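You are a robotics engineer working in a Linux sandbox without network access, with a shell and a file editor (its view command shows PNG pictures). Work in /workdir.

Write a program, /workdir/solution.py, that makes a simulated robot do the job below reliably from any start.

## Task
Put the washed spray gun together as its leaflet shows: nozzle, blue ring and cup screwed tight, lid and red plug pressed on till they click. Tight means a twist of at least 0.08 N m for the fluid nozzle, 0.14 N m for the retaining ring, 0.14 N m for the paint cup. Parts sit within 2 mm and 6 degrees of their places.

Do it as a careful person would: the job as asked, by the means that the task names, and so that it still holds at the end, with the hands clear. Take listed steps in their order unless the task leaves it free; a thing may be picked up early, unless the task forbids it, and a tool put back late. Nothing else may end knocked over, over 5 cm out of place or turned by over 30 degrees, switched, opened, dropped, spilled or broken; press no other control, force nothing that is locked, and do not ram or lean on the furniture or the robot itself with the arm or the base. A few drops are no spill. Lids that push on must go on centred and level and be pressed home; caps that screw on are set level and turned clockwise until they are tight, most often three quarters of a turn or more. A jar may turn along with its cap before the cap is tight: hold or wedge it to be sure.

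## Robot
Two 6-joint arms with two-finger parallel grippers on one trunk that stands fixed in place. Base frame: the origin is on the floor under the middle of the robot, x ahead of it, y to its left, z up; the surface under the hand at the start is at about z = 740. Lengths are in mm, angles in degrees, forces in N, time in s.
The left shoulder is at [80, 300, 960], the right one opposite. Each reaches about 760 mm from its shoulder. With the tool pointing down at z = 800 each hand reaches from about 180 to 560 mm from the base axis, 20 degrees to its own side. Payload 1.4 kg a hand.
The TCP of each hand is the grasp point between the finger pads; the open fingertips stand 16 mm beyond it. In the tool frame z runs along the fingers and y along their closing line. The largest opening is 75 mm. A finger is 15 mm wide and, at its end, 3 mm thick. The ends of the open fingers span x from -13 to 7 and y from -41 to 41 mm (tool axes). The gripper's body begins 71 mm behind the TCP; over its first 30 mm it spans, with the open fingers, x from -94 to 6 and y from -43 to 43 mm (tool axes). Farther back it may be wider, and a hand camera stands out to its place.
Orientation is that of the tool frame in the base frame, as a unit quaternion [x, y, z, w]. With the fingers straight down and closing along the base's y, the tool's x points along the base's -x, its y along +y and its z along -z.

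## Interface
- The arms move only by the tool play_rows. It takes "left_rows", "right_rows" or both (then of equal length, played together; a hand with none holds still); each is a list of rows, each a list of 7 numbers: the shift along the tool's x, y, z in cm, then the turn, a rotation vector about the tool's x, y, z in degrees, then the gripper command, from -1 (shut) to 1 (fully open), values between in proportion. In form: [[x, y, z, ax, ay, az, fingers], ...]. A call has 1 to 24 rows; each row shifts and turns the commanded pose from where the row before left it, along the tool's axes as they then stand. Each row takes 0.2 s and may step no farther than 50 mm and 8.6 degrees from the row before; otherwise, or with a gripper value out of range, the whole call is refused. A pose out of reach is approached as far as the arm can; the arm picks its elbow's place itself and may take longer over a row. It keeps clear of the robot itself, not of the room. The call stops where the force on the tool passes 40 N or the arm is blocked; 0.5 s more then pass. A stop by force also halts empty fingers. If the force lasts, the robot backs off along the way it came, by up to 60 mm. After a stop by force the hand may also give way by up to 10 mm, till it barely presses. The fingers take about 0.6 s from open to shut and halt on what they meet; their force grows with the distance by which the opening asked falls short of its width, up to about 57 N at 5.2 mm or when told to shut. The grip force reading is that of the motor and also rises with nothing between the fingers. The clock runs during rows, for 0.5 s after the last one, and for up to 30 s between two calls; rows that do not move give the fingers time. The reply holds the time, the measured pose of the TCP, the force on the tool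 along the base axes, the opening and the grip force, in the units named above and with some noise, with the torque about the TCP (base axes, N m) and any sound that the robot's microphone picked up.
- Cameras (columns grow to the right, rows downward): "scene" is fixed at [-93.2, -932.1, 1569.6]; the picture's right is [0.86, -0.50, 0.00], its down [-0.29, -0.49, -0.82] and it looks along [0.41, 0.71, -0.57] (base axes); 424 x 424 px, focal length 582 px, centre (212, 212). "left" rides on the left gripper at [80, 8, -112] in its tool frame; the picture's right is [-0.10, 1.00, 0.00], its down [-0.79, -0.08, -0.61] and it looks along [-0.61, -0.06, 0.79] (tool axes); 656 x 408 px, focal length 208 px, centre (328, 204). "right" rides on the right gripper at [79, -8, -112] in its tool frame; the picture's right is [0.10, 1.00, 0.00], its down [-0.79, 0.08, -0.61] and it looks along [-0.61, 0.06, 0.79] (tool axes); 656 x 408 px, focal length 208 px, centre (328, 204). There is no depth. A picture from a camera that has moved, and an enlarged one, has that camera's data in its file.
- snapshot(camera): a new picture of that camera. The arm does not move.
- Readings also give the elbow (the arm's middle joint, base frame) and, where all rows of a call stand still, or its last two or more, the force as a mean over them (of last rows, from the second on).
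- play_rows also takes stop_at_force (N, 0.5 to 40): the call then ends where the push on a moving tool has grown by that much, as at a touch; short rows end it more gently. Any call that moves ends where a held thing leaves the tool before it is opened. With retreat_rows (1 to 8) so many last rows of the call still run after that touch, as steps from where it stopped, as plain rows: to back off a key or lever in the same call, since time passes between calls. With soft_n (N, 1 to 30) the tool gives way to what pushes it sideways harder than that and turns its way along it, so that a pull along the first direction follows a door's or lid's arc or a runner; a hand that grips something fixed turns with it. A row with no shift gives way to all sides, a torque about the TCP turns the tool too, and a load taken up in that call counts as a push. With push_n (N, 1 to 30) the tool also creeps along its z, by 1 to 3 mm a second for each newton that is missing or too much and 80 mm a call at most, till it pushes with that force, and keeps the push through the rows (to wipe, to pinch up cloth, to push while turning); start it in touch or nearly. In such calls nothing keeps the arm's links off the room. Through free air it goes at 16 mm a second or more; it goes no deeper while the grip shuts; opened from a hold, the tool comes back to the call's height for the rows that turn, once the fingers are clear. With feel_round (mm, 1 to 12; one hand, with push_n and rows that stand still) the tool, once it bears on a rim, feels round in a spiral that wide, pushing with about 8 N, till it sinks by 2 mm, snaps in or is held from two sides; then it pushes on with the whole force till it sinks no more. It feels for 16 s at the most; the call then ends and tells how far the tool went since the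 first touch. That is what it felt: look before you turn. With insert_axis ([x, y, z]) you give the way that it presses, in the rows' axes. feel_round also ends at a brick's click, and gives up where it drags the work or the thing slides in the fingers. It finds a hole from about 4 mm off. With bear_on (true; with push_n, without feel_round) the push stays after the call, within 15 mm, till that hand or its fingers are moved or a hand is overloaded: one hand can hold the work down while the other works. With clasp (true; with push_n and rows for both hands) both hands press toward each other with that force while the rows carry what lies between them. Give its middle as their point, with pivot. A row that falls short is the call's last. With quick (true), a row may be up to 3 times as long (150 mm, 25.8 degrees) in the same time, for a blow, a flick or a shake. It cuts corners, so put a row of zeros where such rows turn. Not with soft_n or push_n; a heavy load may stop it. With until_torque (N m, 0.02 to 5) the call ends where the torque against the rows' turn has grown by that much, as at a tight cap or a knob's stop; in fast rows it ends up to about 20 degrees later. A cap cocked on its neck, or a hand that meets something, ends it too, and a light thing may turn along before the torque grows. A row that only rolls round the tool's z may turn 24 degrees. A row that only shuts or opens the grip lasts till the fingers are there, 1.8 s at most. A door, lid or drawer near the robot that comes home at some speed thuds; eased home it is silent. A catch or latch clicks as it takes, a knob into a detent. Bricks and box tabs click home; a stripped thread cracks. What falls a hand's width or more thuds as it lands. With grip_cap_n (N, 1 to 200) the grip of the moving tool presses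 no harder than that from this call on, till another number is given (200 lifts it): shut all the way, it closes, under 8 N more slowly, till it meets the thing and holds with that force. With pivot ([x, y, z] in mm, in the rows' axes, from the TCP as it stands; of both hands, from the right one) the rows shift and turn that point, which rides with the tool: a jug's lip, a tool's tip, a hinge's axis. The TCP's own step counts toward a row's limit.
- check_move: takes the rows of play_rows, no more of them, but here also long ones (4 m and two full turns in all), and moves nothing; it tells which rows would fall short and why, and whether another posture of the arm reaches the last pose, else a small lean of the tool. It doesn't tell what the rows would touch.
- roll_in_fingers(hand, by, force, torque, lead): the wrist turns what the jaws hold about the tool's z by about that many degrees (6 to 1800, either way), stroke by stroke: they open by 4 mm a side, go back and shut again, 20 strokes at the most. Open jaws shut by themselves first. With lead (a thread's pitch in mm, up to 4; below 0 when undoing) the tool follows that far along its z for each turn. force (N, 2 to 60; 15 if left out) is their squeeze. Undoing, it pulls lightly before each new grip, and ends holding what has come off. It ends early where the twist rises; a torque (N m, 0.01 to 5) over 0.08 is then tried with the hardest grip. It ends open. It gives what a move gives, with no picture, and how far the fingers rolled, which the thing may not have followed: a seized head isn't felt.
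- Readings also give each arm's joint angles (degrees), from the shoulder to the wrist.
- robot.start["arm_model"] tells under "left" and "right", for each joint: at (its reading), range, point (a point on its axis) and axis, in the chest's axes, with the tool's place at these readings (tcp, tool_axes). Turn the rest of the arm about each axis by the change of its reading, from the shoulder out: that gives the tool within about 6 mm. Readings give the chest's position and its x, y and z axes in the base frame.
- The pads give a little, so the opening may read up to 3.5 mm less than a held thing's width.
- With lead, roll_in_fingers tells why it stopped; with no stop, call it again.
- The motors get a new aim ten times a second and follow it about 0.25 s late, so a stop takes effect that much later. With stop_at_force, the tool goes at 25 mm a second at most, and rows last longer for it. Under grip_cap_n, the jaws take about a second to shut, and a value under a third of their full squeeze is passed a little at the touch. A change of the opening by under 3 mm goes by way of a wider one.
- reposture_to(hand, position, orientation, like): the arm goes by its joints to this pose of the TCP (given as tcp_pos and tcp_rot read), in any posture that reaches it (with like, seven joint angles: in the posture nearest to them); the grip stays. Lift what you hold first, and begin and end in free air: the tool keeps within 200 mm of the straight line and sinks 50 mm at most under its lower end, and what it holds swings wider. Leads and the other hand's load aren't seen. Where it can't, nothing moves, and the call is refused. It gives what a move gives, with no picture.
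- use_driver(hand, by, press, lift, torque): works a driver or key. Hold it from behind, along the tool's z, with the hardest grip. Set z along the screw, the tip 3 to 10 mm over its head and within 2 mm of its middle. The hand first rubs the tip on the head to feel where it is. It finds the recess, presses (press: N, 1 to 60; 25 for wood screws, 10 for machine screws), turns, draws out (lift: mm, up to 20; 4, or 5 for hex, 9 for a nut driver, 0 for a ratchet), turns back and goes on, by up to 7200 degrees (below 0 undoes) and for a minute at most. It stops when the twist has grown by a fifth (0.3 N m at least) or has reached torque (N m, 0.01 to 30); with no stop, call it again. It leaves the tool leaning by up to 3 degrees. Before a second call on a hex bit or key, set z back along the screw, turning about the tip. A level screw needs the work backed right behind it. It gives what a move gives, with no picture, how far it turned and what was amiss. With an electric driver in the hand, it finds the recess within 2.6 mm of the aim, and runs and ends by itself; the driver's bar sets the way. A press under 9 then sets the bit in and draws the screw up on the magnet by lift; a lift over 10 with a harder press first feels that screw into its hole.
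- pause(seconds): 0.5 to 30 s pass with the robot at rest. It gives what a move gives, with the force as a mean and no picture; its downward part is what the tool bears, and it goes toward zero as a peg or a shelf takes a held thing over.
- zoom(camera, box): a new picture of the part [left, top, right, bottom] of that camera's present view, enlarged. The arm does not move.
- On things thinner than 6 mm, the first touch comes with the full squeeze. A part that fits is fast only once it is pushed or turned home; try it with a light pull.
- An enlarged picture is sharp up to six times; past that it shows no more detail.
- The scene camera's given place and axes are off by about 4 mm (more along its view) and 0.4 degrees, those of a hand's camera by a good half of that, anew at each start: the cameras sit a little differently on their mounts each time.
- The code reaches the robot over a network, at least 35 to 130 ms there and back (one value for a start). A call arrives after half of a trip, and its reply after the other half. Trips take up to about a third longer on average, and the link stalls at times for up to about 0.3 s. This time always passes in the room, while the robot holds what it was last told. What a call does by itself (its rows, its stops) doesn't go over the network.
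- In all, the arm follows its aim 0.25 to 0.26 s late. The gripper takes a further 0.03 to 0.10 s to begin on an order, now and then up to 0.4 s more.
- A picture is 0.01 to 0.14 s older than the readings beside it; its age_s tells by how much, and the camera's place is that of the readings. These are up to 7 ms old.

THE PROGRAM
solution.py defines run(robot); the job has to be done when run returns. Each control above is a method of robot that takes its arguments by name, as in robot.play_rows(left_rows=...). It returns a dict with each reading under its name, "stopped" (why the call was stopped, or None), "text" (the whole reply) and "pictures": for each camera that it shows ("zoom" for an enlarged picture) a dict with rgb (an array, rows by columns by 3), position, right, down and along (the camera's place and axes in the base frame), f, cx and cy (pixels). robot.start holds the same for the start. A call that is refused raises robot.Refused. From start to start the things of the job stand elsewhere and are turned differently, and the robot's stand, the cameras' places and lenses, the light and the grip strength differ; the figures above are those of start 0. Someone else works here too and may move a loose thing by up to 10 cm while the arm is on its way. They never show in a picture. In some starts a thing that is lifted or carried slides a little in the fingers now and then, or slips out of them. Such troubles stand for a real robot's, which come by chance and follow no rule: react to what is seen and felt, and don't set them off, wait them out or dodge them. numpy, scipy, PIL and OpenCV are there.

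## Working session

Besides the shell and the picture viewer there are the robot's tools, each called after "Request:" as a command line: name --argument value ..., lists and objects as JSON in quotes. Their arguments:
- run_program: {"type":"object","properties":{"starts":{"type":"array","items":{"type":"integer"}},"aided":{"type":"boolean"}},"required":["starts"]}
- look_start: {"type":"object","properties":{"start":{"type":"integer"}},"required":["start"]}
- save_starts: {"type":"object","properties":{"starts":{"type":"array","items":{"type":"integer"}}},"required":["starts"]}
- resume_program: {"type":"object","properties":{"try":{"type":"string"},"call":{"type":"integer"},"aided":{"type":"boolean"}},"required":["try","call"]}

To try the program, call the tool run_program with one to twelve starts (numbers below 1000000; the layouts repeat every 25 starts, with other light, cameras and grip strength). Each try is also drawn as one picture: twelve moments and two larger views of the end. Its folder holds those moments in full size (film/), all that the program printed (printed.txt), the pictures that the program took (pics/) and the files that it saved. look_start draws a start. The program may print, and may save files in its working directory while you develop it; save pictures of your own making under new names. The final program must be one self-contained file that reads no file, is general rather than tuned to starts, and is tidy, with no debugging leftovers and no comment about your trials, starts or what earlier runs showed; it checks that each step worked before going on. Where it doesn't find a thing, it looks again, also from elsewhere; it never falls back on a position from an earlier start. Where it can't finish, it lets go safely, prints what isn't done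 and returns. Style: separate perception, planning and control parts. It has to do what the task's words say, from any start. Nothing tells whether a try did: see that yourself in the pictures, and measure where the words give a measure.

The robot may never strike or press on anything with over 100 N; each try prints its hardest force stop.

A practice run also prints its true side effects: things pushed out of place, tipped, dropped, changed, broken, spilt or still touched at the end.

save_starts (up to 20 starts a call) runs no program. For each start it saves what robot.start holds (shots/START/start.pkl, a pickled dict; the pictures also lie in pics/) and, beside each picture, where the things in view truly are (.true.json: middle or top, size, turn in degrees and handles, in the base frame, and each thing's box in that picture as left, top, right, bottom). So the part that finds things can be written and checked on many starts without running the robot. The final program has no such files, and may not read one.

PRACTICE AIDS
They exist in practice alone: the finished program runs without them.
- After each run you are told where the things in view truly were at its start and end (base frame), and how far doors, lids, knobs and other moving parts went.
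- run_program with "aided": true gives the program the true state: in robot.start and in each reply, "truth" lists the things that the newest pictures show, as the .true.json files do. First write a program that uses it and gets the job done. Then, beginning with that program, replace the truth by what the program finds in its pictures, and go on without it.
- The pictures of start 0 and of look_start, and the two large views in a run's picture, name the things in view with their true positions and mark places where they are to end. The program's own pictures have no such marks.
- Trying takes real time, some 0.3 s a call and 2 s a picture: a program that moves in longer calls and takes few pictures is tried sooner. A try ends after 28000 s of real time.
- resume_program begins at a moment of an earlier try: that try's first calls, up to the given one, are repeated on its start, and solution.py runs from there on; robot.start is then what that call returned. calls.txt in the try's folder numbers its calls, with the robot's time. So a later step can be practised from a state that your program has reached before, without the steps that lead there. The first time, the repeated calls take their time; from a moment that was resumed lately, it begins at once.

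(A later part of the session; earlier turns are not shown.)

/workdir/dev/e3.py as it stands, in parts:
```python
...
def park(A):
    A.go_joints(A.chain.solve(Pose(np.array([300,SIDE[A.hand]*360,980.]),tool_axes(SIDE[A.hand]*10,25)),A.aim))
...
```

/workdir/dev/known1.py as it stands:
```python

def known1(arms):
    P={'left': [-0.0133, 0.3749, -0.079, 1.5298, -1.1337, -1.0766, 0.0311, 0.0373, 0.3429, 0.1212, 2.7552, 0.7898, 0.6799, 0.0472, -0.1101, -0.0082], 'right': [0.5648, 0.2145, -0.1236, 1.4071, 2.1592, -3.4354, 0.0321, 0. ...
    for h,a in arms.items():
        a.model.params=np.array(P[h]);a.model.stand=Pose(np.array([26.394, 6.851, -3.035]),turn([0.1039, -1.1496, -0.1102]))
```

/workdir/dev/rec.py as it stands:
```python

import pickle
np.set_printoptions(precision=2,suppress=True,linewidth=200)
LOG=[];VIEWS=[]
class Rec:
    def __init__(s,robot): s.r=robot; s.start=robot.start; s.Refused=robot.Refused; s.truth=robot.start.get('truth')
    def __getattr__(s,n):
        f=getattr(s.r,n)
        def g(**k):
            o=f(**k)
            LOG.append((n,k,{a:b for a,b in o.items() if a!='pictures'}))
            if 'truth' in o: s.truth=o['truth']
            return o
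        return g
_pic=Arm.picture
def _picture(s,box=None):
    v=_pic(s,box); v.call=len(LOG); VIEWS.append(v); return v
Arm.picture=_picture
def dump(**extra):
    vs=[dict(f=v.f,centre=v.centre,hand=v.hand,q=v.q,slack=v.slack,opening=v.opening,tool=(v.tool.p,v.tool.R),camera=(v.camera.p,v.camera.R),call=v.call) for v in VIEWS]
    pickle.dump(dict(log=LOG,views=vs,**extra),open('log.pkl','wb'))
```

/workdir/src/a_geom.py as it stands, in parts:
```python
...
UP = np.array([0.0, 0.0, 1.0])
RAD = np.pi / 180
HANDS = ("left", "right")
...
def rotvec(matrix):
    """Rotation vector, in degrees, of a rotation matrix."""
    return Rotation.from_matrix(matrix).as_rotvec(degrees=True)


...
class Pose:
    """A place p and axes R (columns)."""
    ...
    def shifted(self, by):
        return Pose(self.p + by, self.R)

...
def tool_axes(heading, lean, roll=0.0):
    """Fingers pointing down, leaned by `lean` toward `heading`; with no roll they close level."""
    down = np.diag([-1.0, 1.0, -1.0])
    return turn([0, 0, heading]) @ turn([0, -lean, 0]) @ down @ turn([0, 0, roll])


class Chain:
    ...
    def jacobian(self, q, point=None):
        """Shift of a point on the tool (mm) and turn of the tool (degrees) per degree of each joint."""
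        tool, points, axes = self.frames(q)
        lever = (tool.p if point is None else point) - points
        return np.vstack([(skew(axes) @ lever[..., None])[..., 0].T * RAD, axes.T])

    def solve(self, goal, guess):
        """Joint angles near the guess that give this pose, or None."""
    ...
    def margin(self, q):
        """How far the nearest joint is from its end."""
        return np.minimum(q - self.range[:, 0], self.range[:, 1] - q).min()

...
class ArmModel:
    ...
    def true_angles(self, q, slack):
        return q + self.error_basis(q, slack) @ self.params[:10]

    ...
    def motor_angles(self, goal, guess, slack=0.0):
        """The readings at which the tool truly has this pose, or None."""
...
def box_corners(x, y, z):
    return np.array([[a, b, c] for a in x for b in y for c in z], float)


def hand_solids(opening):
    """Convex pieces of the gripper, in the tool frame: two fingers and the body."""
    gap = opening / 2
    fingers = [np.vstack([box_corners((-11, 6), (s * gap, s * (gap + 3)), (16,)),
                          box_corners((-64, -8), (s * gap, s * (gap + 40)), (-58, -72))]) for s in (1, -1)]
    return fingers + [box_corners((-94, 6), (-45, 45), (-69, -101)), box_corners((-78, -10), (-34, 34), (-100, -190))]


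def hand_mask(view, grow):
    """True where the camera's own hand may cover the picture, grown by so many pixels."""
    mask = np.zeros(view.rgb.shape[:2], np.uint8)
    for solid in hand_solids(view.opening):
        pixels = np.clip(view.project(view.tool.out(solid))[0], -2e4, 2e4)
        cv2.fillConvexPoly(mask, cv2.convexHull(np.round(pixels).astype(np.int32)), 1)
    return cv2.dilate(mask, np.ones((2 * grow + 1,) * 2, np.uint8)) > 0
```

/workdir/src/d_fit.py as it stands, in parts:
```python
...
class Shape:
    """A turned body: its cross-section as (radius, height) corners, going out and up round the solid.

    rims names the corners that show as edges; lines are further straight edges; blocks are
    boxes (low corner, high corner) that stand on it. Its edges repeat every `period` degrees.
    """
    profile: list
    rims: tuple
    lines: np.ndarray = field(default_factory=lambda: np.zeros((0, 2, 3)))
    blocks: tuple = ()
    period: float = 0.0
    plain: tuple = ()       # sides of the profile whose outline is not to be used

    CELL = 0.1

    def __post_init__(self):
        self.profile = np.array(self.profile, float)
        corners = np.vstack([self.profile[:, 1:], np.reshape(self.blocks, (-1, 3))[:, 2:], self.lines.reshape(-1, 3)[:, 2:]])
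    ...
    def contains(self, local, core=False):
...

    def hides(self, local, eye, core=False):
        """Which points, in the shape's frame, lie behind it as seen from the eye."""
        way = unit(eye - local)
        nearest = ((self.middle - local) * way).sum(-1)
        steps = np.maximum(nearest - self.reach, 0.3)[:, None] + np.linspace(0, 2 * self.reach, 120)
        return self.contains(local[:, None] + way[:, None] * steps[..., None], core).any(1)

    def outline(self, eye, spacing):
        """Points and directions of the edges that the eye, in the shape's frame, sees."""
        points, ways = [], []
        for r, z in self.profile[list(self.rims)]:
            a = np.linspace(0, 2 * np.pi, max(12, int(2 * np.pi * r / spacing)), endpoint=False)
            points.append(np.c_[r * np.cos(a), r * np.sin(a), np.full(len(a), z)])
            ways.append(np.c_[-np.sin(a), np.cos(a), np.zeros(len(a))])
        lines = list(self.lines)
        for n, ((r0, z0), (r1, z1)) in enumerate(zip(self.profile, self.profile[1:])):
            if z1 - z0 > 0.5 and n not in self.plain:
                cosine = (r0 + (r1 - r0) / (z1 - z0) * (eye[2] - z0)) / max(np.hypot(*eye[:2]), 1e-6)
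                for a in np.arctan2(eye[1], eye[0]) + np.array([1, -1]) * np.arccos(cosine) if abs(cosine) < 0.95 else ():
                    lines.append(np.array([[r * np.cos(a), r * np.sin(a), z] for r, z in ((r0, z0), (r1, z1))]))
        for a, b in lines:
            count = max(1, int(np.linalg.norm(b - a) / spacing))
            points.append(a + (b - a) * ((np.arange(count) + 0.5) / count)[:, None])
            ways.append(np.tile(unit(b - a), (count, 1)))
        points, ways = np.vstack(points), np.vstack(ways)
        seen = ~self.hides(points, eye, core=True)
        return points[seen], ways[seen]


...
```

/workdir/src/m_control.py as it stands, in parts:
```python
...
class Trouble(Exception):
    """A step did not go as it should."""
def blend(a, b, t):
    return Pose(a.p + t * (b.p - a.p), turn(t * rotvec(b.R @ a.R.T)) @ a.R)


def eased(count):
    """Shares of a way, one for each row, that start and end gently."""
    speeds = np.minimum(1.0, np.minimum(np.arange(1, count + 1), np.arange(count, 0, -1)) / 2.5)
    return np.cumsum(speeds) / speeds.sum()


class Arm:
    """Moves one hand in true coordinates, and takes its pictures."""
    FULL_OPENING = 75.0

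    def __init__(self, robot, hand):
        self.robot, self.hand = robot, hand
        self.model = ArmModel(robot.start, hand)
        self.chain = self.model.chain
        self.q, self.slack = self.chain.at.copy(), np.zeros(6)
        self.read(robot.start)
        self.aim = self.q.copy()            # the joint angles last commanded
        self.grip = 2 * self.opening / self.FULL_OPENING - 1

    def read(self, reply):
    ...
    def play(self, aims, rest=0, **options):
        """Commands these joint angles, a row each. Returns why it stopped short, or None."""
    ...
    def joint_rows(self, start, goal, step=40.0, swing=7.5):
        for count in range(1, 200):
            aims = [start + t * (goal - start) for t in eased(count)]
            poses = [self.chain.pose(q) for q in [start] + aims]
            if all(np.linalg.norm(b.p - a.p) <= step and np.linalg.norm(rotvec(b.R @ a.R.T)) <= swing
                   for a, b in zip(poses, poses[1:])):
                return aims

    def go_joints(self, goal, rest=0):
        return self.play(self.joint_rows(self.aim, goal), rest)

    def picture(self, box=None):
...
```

View /tmp/m.png

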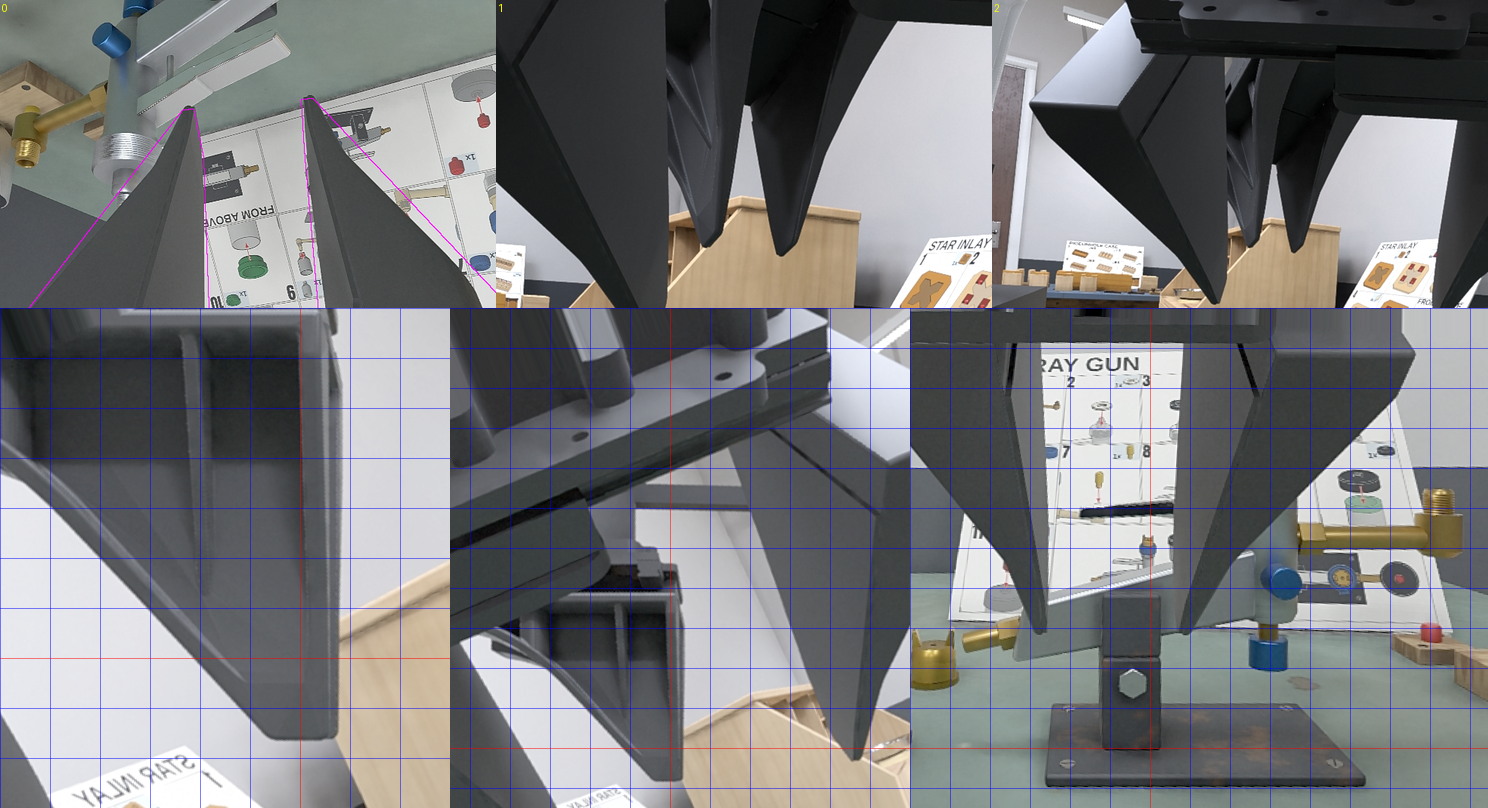

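```bash
cd /workdir; python3 - <<'E'
s=open('src/a_geom.py').read()
a=s.index('def hand_solids');b=s.index('def hand_mask')
s=s[:a]+'''FINGER_SECTIONS = ((16, -6.5, 7, 2.6), (-6, -26, 7, 8.5), (-58, -70, 7, 40), (-72, -70, 7, 40))    # z, x from, x to, thickness
FINGER_CORNER = np.array([7.0, 0.0, 16.0])      # the lowest point of the fingers when the hand leans


def hand_solids(opening):
    """Convex pieces of the gripper, in the tool frame: the tips and roots of the fingers, and the body."""
    solids = []
    for sections in (FINGER_SECTIONS[:2], FINGER_SECTIONS[1:]):
        for side in (1, -1):
            solids.append(np.array([(x, side * (opening / 2 + y), z) for z, low, high, thick in sections
                                    for x, y in ((low, 0), (high, 0), (low + thick / 8, thick), (high - thick / 3, thick))]))
    return solids + [box_corners((-94, 6), (-45, 45), (-69, -101)), box_corners((-78, -10), (-34, 34), (-100, -190))]


'''+s[b:]
open('src/a_geom.py','w').write(s)

s=open('src/d_fit.py').read()
s=s.replace('''        for r, z in self.profile[list(self.rims)]:
            a = np.linspace(0, 2 * np.pi, max(12, int(2 * np.pi * r / spacing)), endpoint=False)
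            points.append''','''        sides = np.roll(self.profile, -1, 0) - self.profile
        for n, (r, z) in enumerate(self.profile):
            a = np.linspace(0, 2 * np.pi, max(12, int(2 * np.pi * r / spacing)), endpoint=False)
            if n not in self.rims:      # a soft corner shows only where the surface turns away from the eye
                out = eye[0] * np.cos(a) + eye[1] * np.sin(a) - r
                facing = [dz * out - dr * (eye[2] - z) > 0 for dr, dz in sides[[n - 1, n]]]
                a = a[(facing[0] != facing[1]) & (n in self.soft)]
            points.append''')
s=s.replace('''    rims: tuple
''','''    rims: tuple
    soft: tuple = ()
''').replace("rims names the corners that show as edges; lines","rims names the corners that show as edges, soft those that show only in outline; lines")
s=s.replace('''    def hides(self''','''    def distance(self, local):
        """From points in the shape's frame to its turned body; negative inside."""
        flat = np.c_[np.hypot(local[:, 0], local[:, 1]), local[:, 2]][:, None] - self.profile
        sides = np.roll(self.profile, -1, 0) - self.profile
        along = np.clip((flat * sides).sum(2) / (sides ** 2).sum(1), 0, 1)
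        gap = np.linalg.norm(flat - along[..., None] * sides, axis=2).min(1)
        return np.where(self.contains(local), -gap, gap)

    def hides(self''')
open('src/d_fit.py','w').write(s)

s=open('src/m_control.py').read()
s=s.replace('''    FULL_OPENING = 75.0
''','''    FULL_OPENING = 75.0
    FRICTION = np.array([0.06, 0.2, 0.2, 0.33, 0.26, 0.28])     # how far each joint trails its aim
''')
s=s.replace('''        self.grip = 2 *''','''        self.sag = np.zeros(6)              # what the aim needs beyond that to hold a joint in place
        self.grip = 2 *''')
s=s.replace('''    def go_joints(self, goal, rest=0):
        return self.play(self.joint_rows(self.aim, goal), rest)
''','''    def go_joints(self, goal, rest=0, step=40.0):
        """A move through free air; where the joints come to rest tells how much they sag."""
        way = goal - self.q
        lead = np.sign(way) * self.FRICTION
        stopped = self.play(self.joint_rows(self.aim, goal + self.sag + lead, step), rest)
        if not stopped:
            self.sag += 0.5 * (goal - self.q) * (np.abs(way) > 1)
        return stopped

    def angles_for(self, goal, guess=None):
        """The motor angles for a true pose that is approached from where the arm stands."""
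        q = self.model.motor_angles(goal, self.q if guess is None else guess, self.slack)
        if q is None or self.chain.margin(q) < 1.5:
            raise Trouble("a pose is out of reach")
        way = self.model.true_angles(q, self.slack) - self.model.true_angles(self.q, self.slack)
        slack = np.where(np.abs(way) > 0.03, -np.sign(way), self.slack)
        return q + self.model.true_angles(q, self.slack) - self.model.true_angles(q, slack)

    def follow(self, poses, extra=0.0, rest=0, **options):
        """Takes the tool through true poses, a row each, leading each joint by its friction."""
        aims, before = [], self.q
        for pose in poses:
            q = self.angles_for(pose, before)
            lead = np.clip((q - before) / 0.03, -1, 1) * self.FRICTION
            aims.append(q + self.sag + lead + extra)
            before = q
        return self.play(aims, rest, **options)

    def go_line(self, goal, speed=100.0, start=None, **options):
        """A straight move at about this speed (mm a second)."""
        start = start or self.tool
        count = max(np.linalg.norm(goal.p - start.p) / (0.2 * speed), np.linalg.norm(rotvec(goal.R @ start.R.T)) / 6)
        return self.follow([blend(start, goal, t) for t in eased(int(np.ceil(count + 1.5)))], **options)

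    def settle(self, goal, point=FINGER_CORNER, across=0.35, height=1.2, tilt=1.2, tries=10):
        """Brings a point of the tool to its place in the goal pose against the joints' friction.

        The last millimetres go by the wrist, whose joints stick the least. Returns the miss.
        """
        pushed = np.zeros(6)
        for _ in range(tries):
            tool = self.tool
            miss, twist = goal.out(point) - tool.out(point), rotvec(goal.R @ tool.R.T)
            if np.hypot(*miss[:2]) < across and abs(miss[2]) < height and np.hypot(*twist[:2]) < tilt:
                break
            jac = self.chain.jacobian(self.q, self.chain.pose(self.q).out(point))
            way = np.zeros(6)
            way[3:5] = np.linalg.solve(jac[:2, 3:5], miss[:2])
            left = np.r_[miss, twist] - jac @ way
            if abs(left[2]) > height or np.hypot(*left[3:5]) > tilt or abs(left[5]) > 2:
                way = self.angles_for(goal) - self.q
            way[np.abs(way) < 0.02] = 0
            sense = np.sign(way)
            fresh = self.q + self.sag + sense * 0.8 * self.FRICTION
            self.play([np.where((sense == pushed) & (sense != 0), self.aim, fresh) + way])
            pushed = sense
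        return goal.out(point) - self.tool.out(point)

    def set_opening(self, opening):
        self.grip = float(np.clip(2 * opening / self.FULL_OPENING - 1, -1, 1))
        self.play([self.aim], rest=2, grip_cap_n=200)

    def squeeze(self, force):
        self.grip = -1.0
        self.play([self.aim], rest=2, grip_cap_n=force)
''')
open('src/m_control.py','w').write(s)
E
cat > dev/e6run.py <<'E'
def run(robot):
    R=Rec(robot);arms={h:Arm(R,h) for h in HANDS};L,A=arms['left'],arms['right'];known1(arms)
    park(A);rng=np.random.default_rng(0);T=[]
    for k in range(8):
        g=Pose(np.array([478,-55,975.])+rng.normal(size=3)*3,tool_axes(-41,38))
        L.go_joints(L.angles_for(g.shifted(np.array([-30,30,30.]))));L.go_line(g);e0=g.p-L.tool.p;n=len(LOG)
        m=L.settle(g);n=len(LOG)-n;s=L.tool;out=[]
        for d in ((4,8,12,16) if k%2 else (16,)):
            L.go_line(s.shifted(-UP*d),speed=15,start=s.shifted(-UP*(d-4 if k%2 else 0)));out.append(s.p-UP*d-L.tool.p)
        print(np.round(e0,1),n,m,*np.round(out,1))
    print('sag',L.sag)
    L.set_opening(0)
    L.go_joints(L.angles_for(Pose(np.array([380,150,900.]),tool_axes(-20,35))))
    g=Pose(np.array([400,260,770.]),tool_axes(0,35));L.go_joints(L.angles_for(g.shifted(UP*30)));L.go_line(g);L.settle(g)
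    for d in (6,10,14,18,22,26,30,34):
        r=L.follow([g.shifted(-UP*d)],rest=3);t=L.tool
        J=L.chain.jacobian(L.q);tau=J[:3].T@L.force/RAD/1000+J[3:].T@L.torque
        print(d,r,t.out(FINGER_CORNER),L.force,'e',L.aim-L.q,'tau',tau)
    L.go_line(g);L.settle(g);print(L.aim-L.q)
    r=L.go_line(g.shifted(-UP*30),speed=15,stop_at_force=8);print(r,L.tool.out(FINGER_CORNER),L.force)
    L.play([L.aim],rest=3);print(L.tool.out(FINGER_CORNER),L.force)
    for d in (0,10,0,10): L.go_line(g.shifted(UP*d));print(g.p+UP*d-L.tool.p,L.force)
    dump()
E
cat src/*.py dev/rec.py dev/e3.py dev/known1.py dev/e6run.py > solution.py
```

```text
(no output)
```

Request:
run_program --starts '[1]'

```text
start 1: the program ran to its end; ended at 145 s after 132 calls; force stops 4, the hardest at 51 N; side effects: none; picture: runs/010_start1/film.png
truly, at the start (base frame, mm): head gasket middle [455.0, 142.0, 758.0], turned -90.0 degrees; air baffle middle [381.0, 163.0, 744.0], turned -104.0 degrees; air cap middle [569.0, 129.0, 757.0], turned -80.0 degrees; stick filter middle [535.0, -235.0, 765.0], turned -90.0 degrees; paint strainer middle [331.0, -219.0, 750.0], turned -86.0 degrees; fluid nozzle middle [511.0, 225.0, 751.0], turned -83.0 degrees; retaining ring middle [605.0, 232.0, 752.0], turned -81.0 degrees; paint cup middle [535.0, -290.0, 790.0], turned -90.0 degrees; cup lid middle [360.0, -335.0, 751.0], turned -95.0 degrees; vent plug middle [620.0, -225.0, 755.0], turned -90.0 degrees; holly diamond middle [500.0, 300.0, 746.0], turned -7.0 degrees; walnut diamond middle [495.0, 370.0, 746.0], turned 5.0 degrees; walnut diamond middle [610.0, 300.0, 746.0], turned 3.0 degrees; holly diamond middle [605.0, 370.0, 746.0], turned -4.0 degrees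; padauk square middle [705.0, 295.0, 746.0], turned -95.0 degrees; candle stand top middle [590.0, 545.0, 753.0], turned -90.0 degrees
truly, at the end (base frame, mm): head gasket middle [455.0, 142.0, 758.0], turned -90.0 degrees; air baffle middle [381.0, 163.0, 744.0], turned -104.0 degrees; air cap middle [569.0, 129.0, 757.0], turned -80.0 degrees; stick filter middle [535.0, -235.0, 765.0], turned -90.0 degrees; paint strainer middle [331.0, -219.0, 750.0], turned -86.0 degrees; fluid nozzle middle [511.0, 225.0, 751.0], turned -83.0 degrees; retaining ring middle [605.0, 232.0, 752.0], turned -81.0 degrees; paint cup middle [535.0, -290.0, 790.0], turned -90.0 degrees; cup lid middle [360.0, -335.0, 751.0], turned -95.0 degrees; vent plug middle [620.0, -225.0, 755.0], turned -90.0 degrees; holly diamond middle [500.0, 300.0, 746.0], turned -7.0 degrees; walnut diamond middle [495.0, 370.0, 746.0], turned 5.0 degrees; walnut diamond middle [610.0, 300.0, 746.0], turned 3.0 degrees; holly diamond middle [605.0, 370.0, 746.0], turned -4.0 degrees; padauk square middle [705.0, 295.0, 746.0], turned -95.0 degrees; padauk square middle [705.0, 373.0, 746.0], turned -88.0 degrees
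  1.8]
[ 1.9  1.3 -0.8] 10 [1.38 0.62 1.37] [ 0.9  0.1 -0.7] [ 1.8 -0.6 -0.4] [ 0.6 -0.7  0.9] [-0.2 -0.1 -2.8]
[ 0.4  1.  -0.6] 4 [-0.04 -0.27  0.2 ] [ 2.3 -0.8  1.9]
[ 1.5 -0.5 -2.4] 7 [ 0.03  0.21 -0.23] [ 0.6 -0.8 -0.6] [ 1.1  0.3 -0.9] [ 0.8 -0.4  0.3] [ 1.3 -1.2  1.6]
[-0.2  0.9 -1.6] 6 [ 0.   -0.2   0.38] [ 0.  -0.4  0.7]
[ 2.  -0.8 -1.1] 4 [ 0.24 -0.07 -0.48] [ 0.4  1.3 -3.4] [ 0.6  1.2 -4. ] [ 1.4 -0.1  0.1] [ 0.8  0.2 -1. ]
sag [ 0.01  0.03 -0.26  0.22 -0.25 -0.05]
6 None [402.48 258.91 746.44] [ 1.7 -0.2  0.3] e [-0.32  0.33 -0.29  0.   -0.44 -0.59] tau [ 0.02 -0.44 -0.84 -0.42 -0.05  0.02]
10 None [405.46 258.34 743.83] [-2.6  1.1  1.4] e [-0.17  0.29 -0.15 -0.27 -0.03 -0.45] tau [-0.28  0.07  0.88  0.43  0.14 -0.02]
14 None [404.29 259.2  740.73] [-2.  -0.4  6.3] e [-0.4   0.67  0.02 -0.49 -0.24 -0.53] tau [ 0.21 -1.58 -0.49 -0.19 -0.08  0.06]
18 None [403.77 259.16 738.55] [-15.1   0.9  31.9] e [-0.26  1.2   0.04 -1.14 -0.78 -0.54] tau [ 0.32 -7.04 -0.12  0.1   0.1   0.02]
22 stopped in row 3 (left hand): the force on the tool passed its limit at 47 N (the readings are from after the stop); the commanded pose is now the measured one [404.38 259.46 739.65] [-11.4   1.1  22.5] e [0. 0. 0. 0. 0. 0.] tau [ 0.13 -4.76  0.31  0.31  0.15 -0.07]
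26 stopped in row 2 (left hand): the force on the tool passed its limit at 43 N (the readings are from after the stop); the commanded pose is now the measured one [404.52 259.49 740.15] [-5.9 -1.1 15.9] e [0. 0. 0. 0. 0. 0.] tau [ 0.63 -3.85 -0.86 -0.3  -0.17  0.05]
30 stopped in row 2 (left hand): the force on the tool passed its limit at 51 N (the readings are from after the stop); the commanded pose is now the measured one [404.7  259.56 740.13] [-6.3  0.  16.1] e [0. 0. 0. 0. 0. 0.] tau [ 0.31 -3.76 -0.61 -0.17 -0.02 -0.03]
34 stopped in row 2 (left hand): the force on the tool passed its limit at 46 N (the readings are from after the stop); the commanded pose is now the measured one [404.61 259.38 740.13] [-6.1 -0.4 13.6] e [0. 0. 0. 0. 0. 0.] tau [ 0.39 -3.04 -0.22 -0.01 -0.06  0.02]
[ 0.14 -0.18 -0.02  0.34  0.09 -0.31]
stopped in row 6 (left hand): the force on the tool changed by as much as was asked; the commanded pose now lies on the row's line, as far along as the tool got [402.38 259.12 741.07] [-0.7  0.7  0.2]
[402.37 259.02 741.07] [-0.5 -0.2  2.1]
[-2.85 -0.11 -0.15] [ 0.1  0.6 -3.3]
[-1.04  1.18  1.42] [ 2.6  0.2 -2.5]
[-0.52  0.6   1.25] [-0.5  0.1  2.6]
[-2.12  1.25 -0.81] [ 0.6  0.1 -3.1]
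```

```bash
cd /workdir; d=$(ls -d runs/*|tail -1); head -c 5000 $d/printed.txt
```

```text
[ 1.1  0.7 -0.3] 10 [-0.21 -0.43  0.5 ] [-0.3 -0.1  2.1]
[ 0.1 -2.6 -0.6] 5 [ 0.14  0.21 -0.75] [-0.1 -0.2  1.1] [ 0.1 -0.4  2.6] [ 0.4 -0.9  1.7] [ 0.4 -0.6  2.4]
[ 1.  -1.  -1.2] 10 [ 3.27 -2.4   3.82] [ 2.3 -0.7  1.8]
[ 1.9  1.3 -0.8] 10 [1.38 0.62 1.37] [ 0.9  0.1 -0.7] [ 1.8 -0.6 -0.4] [ 0.6 -0.7  0.9] [-0.2 -0.1 -2.8]
[ 0.4  1.  -0.6] 4 [-0.04 -0.27  0.2 ] [ 2.3 -0.8  1.9]
[ 1.5 -0.5 -2.4] 7 [ 0.03  0.21 -0.23] [ 0.6 -0.8 -0.6] [ 1.1  0.3 -0.9] [ 0.8 -0.4  0.3] [ 1.3 -1.2  1.6]
[-0.2  0.9 -1.6] 6 [ 0.   -0.2   0.38] [ 0.  -0.4  0.7]
[ 2.  -0.8 -1.1] 4 [ 0.24 -0.07 -0.48] [ 0.4  1.3 -3.4] [ 0.6  1.2 -4. ] [ 1.4 -0.1  0.1] [ 0.8  0.2 -1. ]
sag [ 0.01  0.03 -0.26  0.22 -0.25 -0.05]
6 None [402.48 258.91 746.44] [ 1.7 -0.2  0.3] e [-0.32  0.33 -0.29  0.   -0.44 -0.59] tau [ 0.02 -0.44 -0.84 -0.42 -0.05  0.02]
10 None [405.46 258.34 743.83] [-2.6  1.1  1.4] e [-0.17  0.29 -0.15 -0.27 -0.03 -0.45] tau [-0.28  0.07  0.88  0.43  0.14 -0.02]
14 None [404.29 259.2  740.73] [-2.  -0.4  6.3] e [-0.4   0.67  0.02 -0.49 -0.24 -0.53] tau [ 0.21 -1.58 -0.49 -0.19 -0.08  0.06]
18 None [403.77 259.16 738.55] [-15.1   0.9  31.9] e [-0.26  1.2   0.04 -1.14 -0.78 -0.54] tau [ 0.32 -7.04 -0.12  0.1   0.1   0.02]
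22 stopped in row 3 (left hand): the force on the tool passed its limit at 47 N (the readings are from after the stop); the commanded pose is now the measured one [404.38 259.46 739.65] [-11.4   1.1  22.5] e [0. 0. 0. 0. 0. 0.] tau [ 0.13 -4.76  0.31  0.31  0.15 -0.07]
26 stopped in row 2 (left hand): the force on the tool passed its limit at 43 N (the readings are from after the stop); the commanded pose is now the measured one [404.52 259.49 740.15] [-5.9 -1.1 15.9] e [0. 0. 0. 0. 0. 0.] tau [ 0.63 -3.85 -0.86 -0.3  -0.17  0.05]
30 stopped in row 2 (left hand): the force on the tool passed its limit at 51 N (the readings are from after the stop); the commanded pose is now the measured one [404.7  259.56 740.13] [-6.3  0.  16.1] e [0. 0. 0. 0. 0. 0.] tau [ 0.31 -3.76 -0.61 -0.17 -0.02 -0.03]
34 stopped in row 2 (left hand): the force on the tool passed its limit at 46 N (the readings are from after the stop); the commanded pose is now the measured one [404.61 259.38 740.13] [-6.1 -0.4 13.6] e [0. 0. 0. 0. 0. 0.] tau [ 0.39 -3.04 -0.22 -0.01 -0.06  0.02]
[ 0.14 -0.18 -0.02  0.34  0.09 -0.31]
stopped in row 6 (left hand): the force on the tool changed by as much as was asked; the commanded pose now lies on the row's line, as far along as the tool got [402.38 259.12 741.07] [-0.7  0.7  0.2]
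[402.37 259.02 741.07] [-0.5 -0.2  2.1]
[-2.85 -0.11 -0.15] [ 0.1  0.6 -3.3]
[-1.04  1.18  1.42] [ 2.6  0.2 -2.5]
[-0.52  0.6   1.25] [-0.5  0.1  2.6]
[-2.12  1.25 -0.81] [ 0.6  0.1 -3.1]
```

```bash
cd /workdir; ls; ls src dev; wc -l src/*.py dev/*.py; cat src/a_geom.py
```

```text
dev
pics
runs
shots
solution.py
src
start0
dev:
base.py
cam.py
dims.py
e1.py
e2.py
e3.py
e3run.py
e4run.py
e5run.py
e6run.py
fit.py
kin.py
known1.py
lib.py
mont.py
rec.py
sfm.py

src:
a_geom.py
b_calib.py
d_fit.py
m_control.py
  266 src/a_geom.py
  131 src/b_calib.py
  256 src/d_fit.py
  174 src/m_control.py
   44 dev/base.py
   18 dev/cam.py
   50 dev/dims.py
   11 dev/e1.py
   31 dev/e2.py
   25 dev/e3.py
   17 dev/e3run.py
   13 dev/e4run.py
   14 dev/e5run.py
   23 dev/e6run.py
   38 dev/fit.py
   35 dev/kin.py
    5 dev/known1.py
   24 dev/lib.py
   13 dev/mont.py
   21 dev/rec.py
   93 dev/sfm.py
 1302 total
"""Puts the spray gun together as its leaflet shows.

Lengths are in mm and angles in degrees, in the base frame unless said otherwise.
"""
from dataclasses import dataclass, field

import cv2
import numpy as np
from scipy.spatial import ConvexHull
from scipy.spatial.transform import Rotation

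# =====================================================================================
# Geometry and kinematics
# =====================================================================================

UP = np.array([0.0, 0.0, 1.0])
RAD = np.pi / 180
HANDS = ("left", "right")
SIDE = {"left": 1.0, "right": -1.0}


def unit(v):
    v = np.asarray(v, float)
    return v / np.linalg.norm(v, axis=-1, keepdims=True)


def skew(v):
    """Cross-product matrices of one or many vectors."""
    v = np.asarray(v, float)
    s = np.zeros(v.shape[:-1] + (3, 3))
    s[..., 0, 1], s[..., 0, 2], s[..., 1, 2] = -v[..., 2], v[..., 1], -v[..., 0]
    return s - np.swapaxes(s, -1, -2)


def turn(rotvec):
    """Rotation matrix of a rotation vector in degrees."""
    return cv2.Rodrigues(np.asarray(rotvec, float) * RAD)[0]


def rotvec(matrix):
    """Rotation vector, in degrees, of a rotation matrix."""
    return Rotation.from_matrix(matrix).as_rotvec(degrees=True)


def nearest_rotation(matrix):
    u, _, vt = np.linalg.svd(matrix)
    return u @ vt


def angle_between(a, b):
    return np.degrees(np.arccos(np.clip(unit(a) @ unit(b), -1, 1)))


def bearing(v):
    return np.degrees(np.arctan2(v[1], v[0]))


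def wrap(angle, period=360.0):
    return (angle + period / 2) % period - period / 2


@dataclass
class Pose:
    """A place p and axes R (columns)."""
    p: np.ndarray
    R: np.ndarray

    def __matmul__(self, other):
        return Pose(self.p + self.R @ other.p, self.R @ other.R)

    def inverse(self):
        return Pose(-self.R.T @ self.p, self.R.T)

    def out(self, points):
        """From this frame into its parent."""
        return np.asarray(points, float) @ self.R.T + self.p

    def into(self, points):
        """From the parent into this frame."""
        return (np.asarray(points, float) - self.p) @ self.R

    def shifted(self, by):
        return Pose(self.p + by, self.R)

    def turned(self, by, about):
        r = turn(by)
        return Pose(about + r @ (self.p - about), r @ self.R)


def tool_axes(heading, lean, roll=0.0):
    """Fingers pointing down, leaned by `lean` toward `heading`; with no roll they close level."""
    down = np.diag([-1.0, 1.0, -1.0])
    return turn([0, 0, heading]) @ turn([0, -lean, 0]) @ down @ turn([0, 0, roll])


class Chain:
    """The six joints of one arm, as the robot describes them."""
    USED = [0, 1, 3, 4, 5, 6]

    def __init__(self, start, hand):
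        model = start["arm_model"][hand]
        chest = np.round(start["chest position"])
        self.at = np.array(model["at"])[self.USED]
        self.range = np.array(model["range"])[self.USED]
        self.points = np.array(model["point"])[self.USED] + chest
        self.axes = unit(np.array(model["axis"])[self.USED])
        self.tool = Pose(np.array(model["tcp"]) + chest, nearest_rotation(np.array(model["tool_axes"]).T))

    def frames(self, q):
        """The tool's pose, and a point on and the direction of each joint's axis."""
        R, t = np.eye(3), np.zeros(3)
        points, axes = np.empty((6, 3)), np.empty((6, 3))
        for i in range(6):
            points[i], axes[i] = R @ self.points[i] + t, R @ self.axes[i]
            r = turn(self.axes[i] * (q[i] - self.at[i]))
            t = t + R @ (self.points[i] - r @ self.points[i])
            R = R @ r
        return Pose(t, R) @ self.tool, points, axes

    def pose(self, q):
        return self.frames(q)[0]

    def jacobian(self, q, point=None):
        """Shift of a point on the tool (mm) and turn of the tool (degrees) per degree of each joint."""
        tool, points, axes = self.frames(q)
        lever = (tool.p if point is None else point) - points
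        return np.vstack([(skew(axes) @ lever[..., None])[..., 0].T * RAD, axes.T])

    def solve(self, goal, guess):
        """Joint angles near the guess that give this pose, or None."""
        q = np.array(guess, float)
        for _ in range(30):
            tool = self.pose(q)
            miss = np.r_[goal.p - tool.p, cv2.Rodrigues(goal.R @ tool.R.T)[0].ravel() / RAD]
            if np.abs(miss).max() < 2e-3:
                return q
            jac = self.jacobian(q)
            step = np.linalg.solve(jac.T @ jac + 1e-3 * np.eye(6), jac.T @ miss)
            q += step * min(1.0, 20 / np.abs(step).max())
        return None

    def margin(self, q):
        """How far the nearest joint is from its end."""
        return np.minimum(q - self.range[:, 0], self.range[:, 1] - q).min()

    def weight(self, q):
        """Rough torque (N m) of the arm's own weight on each joint."""
        tool, points, axes = self.frames(q)
        centres = np.array([points[0], (points[1] + points[2]) / 2, (points[2] + points[3]) / 2,
                            points[4], points[5], tool.out([-40, 0, -100])])
        newtons = np.array([0, 14.4, 9.6, 4.6, 3.9, 7.8])
        lever = np.array([newtons[j:] @ (centres[j:] - points[j]) for j in range(6)]) / 1000
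        return axes[:, 1] * lever[:, 0] - axes[:, 0] * lever[:, 1]


class ArmModel:
    """Where a hand and its camera truly are for given motor readings.

    Its parameters: six joint offsets, three compliances (shoulder, elbow, wrist), the play of
    the joints, and the shift and turn of the camera on its mount.
    """
    PRIOR = np.r_[np.zeros(6), 0.04, 0.04, 0.3, 0.12, np.zeros(6)]
    SPREAD = np.r_[0.6, 0.6, 0.8, 3, 3, 3, 0.03, 0.04, 0.1, 0.05, 2, 2, 2, 0.2, 0.2, 0.2]

    def __init__(self, start, hand):
        self.chain = Chain(start, hand)
        self.given_mount = self.chain.tool.inverse() @ camera_pose(start["pictures"][hand])
        self.params = self.PRIOR.copy()
        self.stand = Pose(np.zeros(3), np.eye(3))       # sets the robot upright over the bench

    def error_basis(self, q, slack):
        """Joint errors per unit of the first ten parameters. slack: where each link rests in its play, -1 to 1."""
        load = self.chain.weight(q)
        held = np.tanh(load / 0.15)
        basis = np.zeros((6, 10))
        basis[:, :6] = np.eye(6)
        basis[1, 6], basis[2, 7], basis[3:, 8] = load[1], load[2], load[3:]
        basis[:, 9] = held + (1 - np.abs(held)) * slack * [1, 1, 1, 0.5, 0.5, 0.5]
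        return basis

    def true_angles(self, q, slack):
        return q + self.error_basis(q, slack) @ self.params[:10]

    def tool(self, q, slack):
        return self.stand @ self.chain.pose(self.true_angles(q, slack))

    def mount(self):
        return Pose(self.given_mount.p + self.params[10:13], turn(self.params[13:]) @ self.given_mount.R)

    def motor_angles(self, goal, guess, slack=0.0):
        """The readings at which the tool truly has this pose, or None."""
        true = self.chain.solve(self.stand.inverse() @ goal, guess)
        if true is None:
            return None
        q = true.copy()
        for _ in range(2):
            q += true - self.true_angles(q, slack)
        return q


def camera_pose(picture):
    axes = np.array([picture["right"], picture["down"], picture["along"]], float).T
    return Pose(np.array(picture["position"], float), nearest_rotation(axes))


@dataclass
class View:
    """A picture of a hand's camera, with the state of the arm that took it."""
    rgb: np.ndarray
    f: float
    centre: np.ndarray
    hand: str
    q: np.ndarray
    slack: np.ndarray
    opening: float
    tool: Pose = None
    camera: Pose = None

    def project(self, points):
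        """Pixels and depths of points."""
        local = self.camera.into(points)
        depth = np.maximum(local[..., 2:], 1e-6)
        return self.f * local[..., :2] / depth + self.centre, local[..., 2]

    def local_rays(self, pixels):
        xy = (np.asarray(pixels, float) - self.centre) / self.f
        return unit(np.concatenate([xy, np.ones_like(xy[..., :1])], -1))

    def rays(self, pixels):
        return self.local_rays(pixels) @ self.camera.R.T

    def on_level(self, pixels, z):
        rays = self.rays(pixels)
        return self.camera.p + rays * ((z - self.camera.p[2]) / rays[..., 2:])

    def shows(self, pixels, border=0):
        height, width = self.rgb.shape[:2]
        u, v = pixels[..., 0], pixels[..., 1]
        return (u >= border) & (v >= border) & (u <= width - 1 - border) & (v <= height - 1 - border)


def box_corners(x, y, z):
    return np.array([[a, b, c] for a in x for b in y for c in z], float)


FINGER_SECTIONS = ((16, -6.5, 7, 2.6), (-6, -26, 7, 8.5), (-58, -70, 7, 40), (-72, -70, 7, 40))    # z, x from, x to, thickness
FINGER_CORNER = np.array([7.0, 0.0, 16.0])      # the lowest point of the fingers when the hand leans


def hand_solids(opening):
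    """Convex pieces of the gripper, in the tool frame: the tips and roots of the fingers, and the body."""
    solids = []
    for sections in (FINGER_SECTIONS[:2], FINGER_SECTIONS[1:]):
        for side in (1, -1):
            solids.append(np.array([(x, side * (opening / 2 + y), z) for z, low, high, thick in sections
                                    for x, y in ((low, 0), (high, 0), (low + thick / 8, thick), (high - thick / 3, thick))]))
    return solids + [box_corners((-94, 6), (-45, 45), (-69, -101)), box_corners((-78, -10), (-34, 34), (-100, -190))]


def hand_mask(view, grow):
    """True where the camera's own hand may cover the picture, grown by so many pixels."""
    mask = np.zeros(view.rgb.shape[:2], np.uint8)
    for solid in hand_solids(view.opening):
        pixels = np.clip(view.project(view.tool.out(solid))[0], -2e4, 2e4)
        cv2.fillConvexPoly(mask, cv2.convexHull(np.round(pixels).astype(np.int32)), 1)
    return cv2.dilate(mask, np.ones((2 * grow + 1,) * 2, np.uint8)) > 0
```

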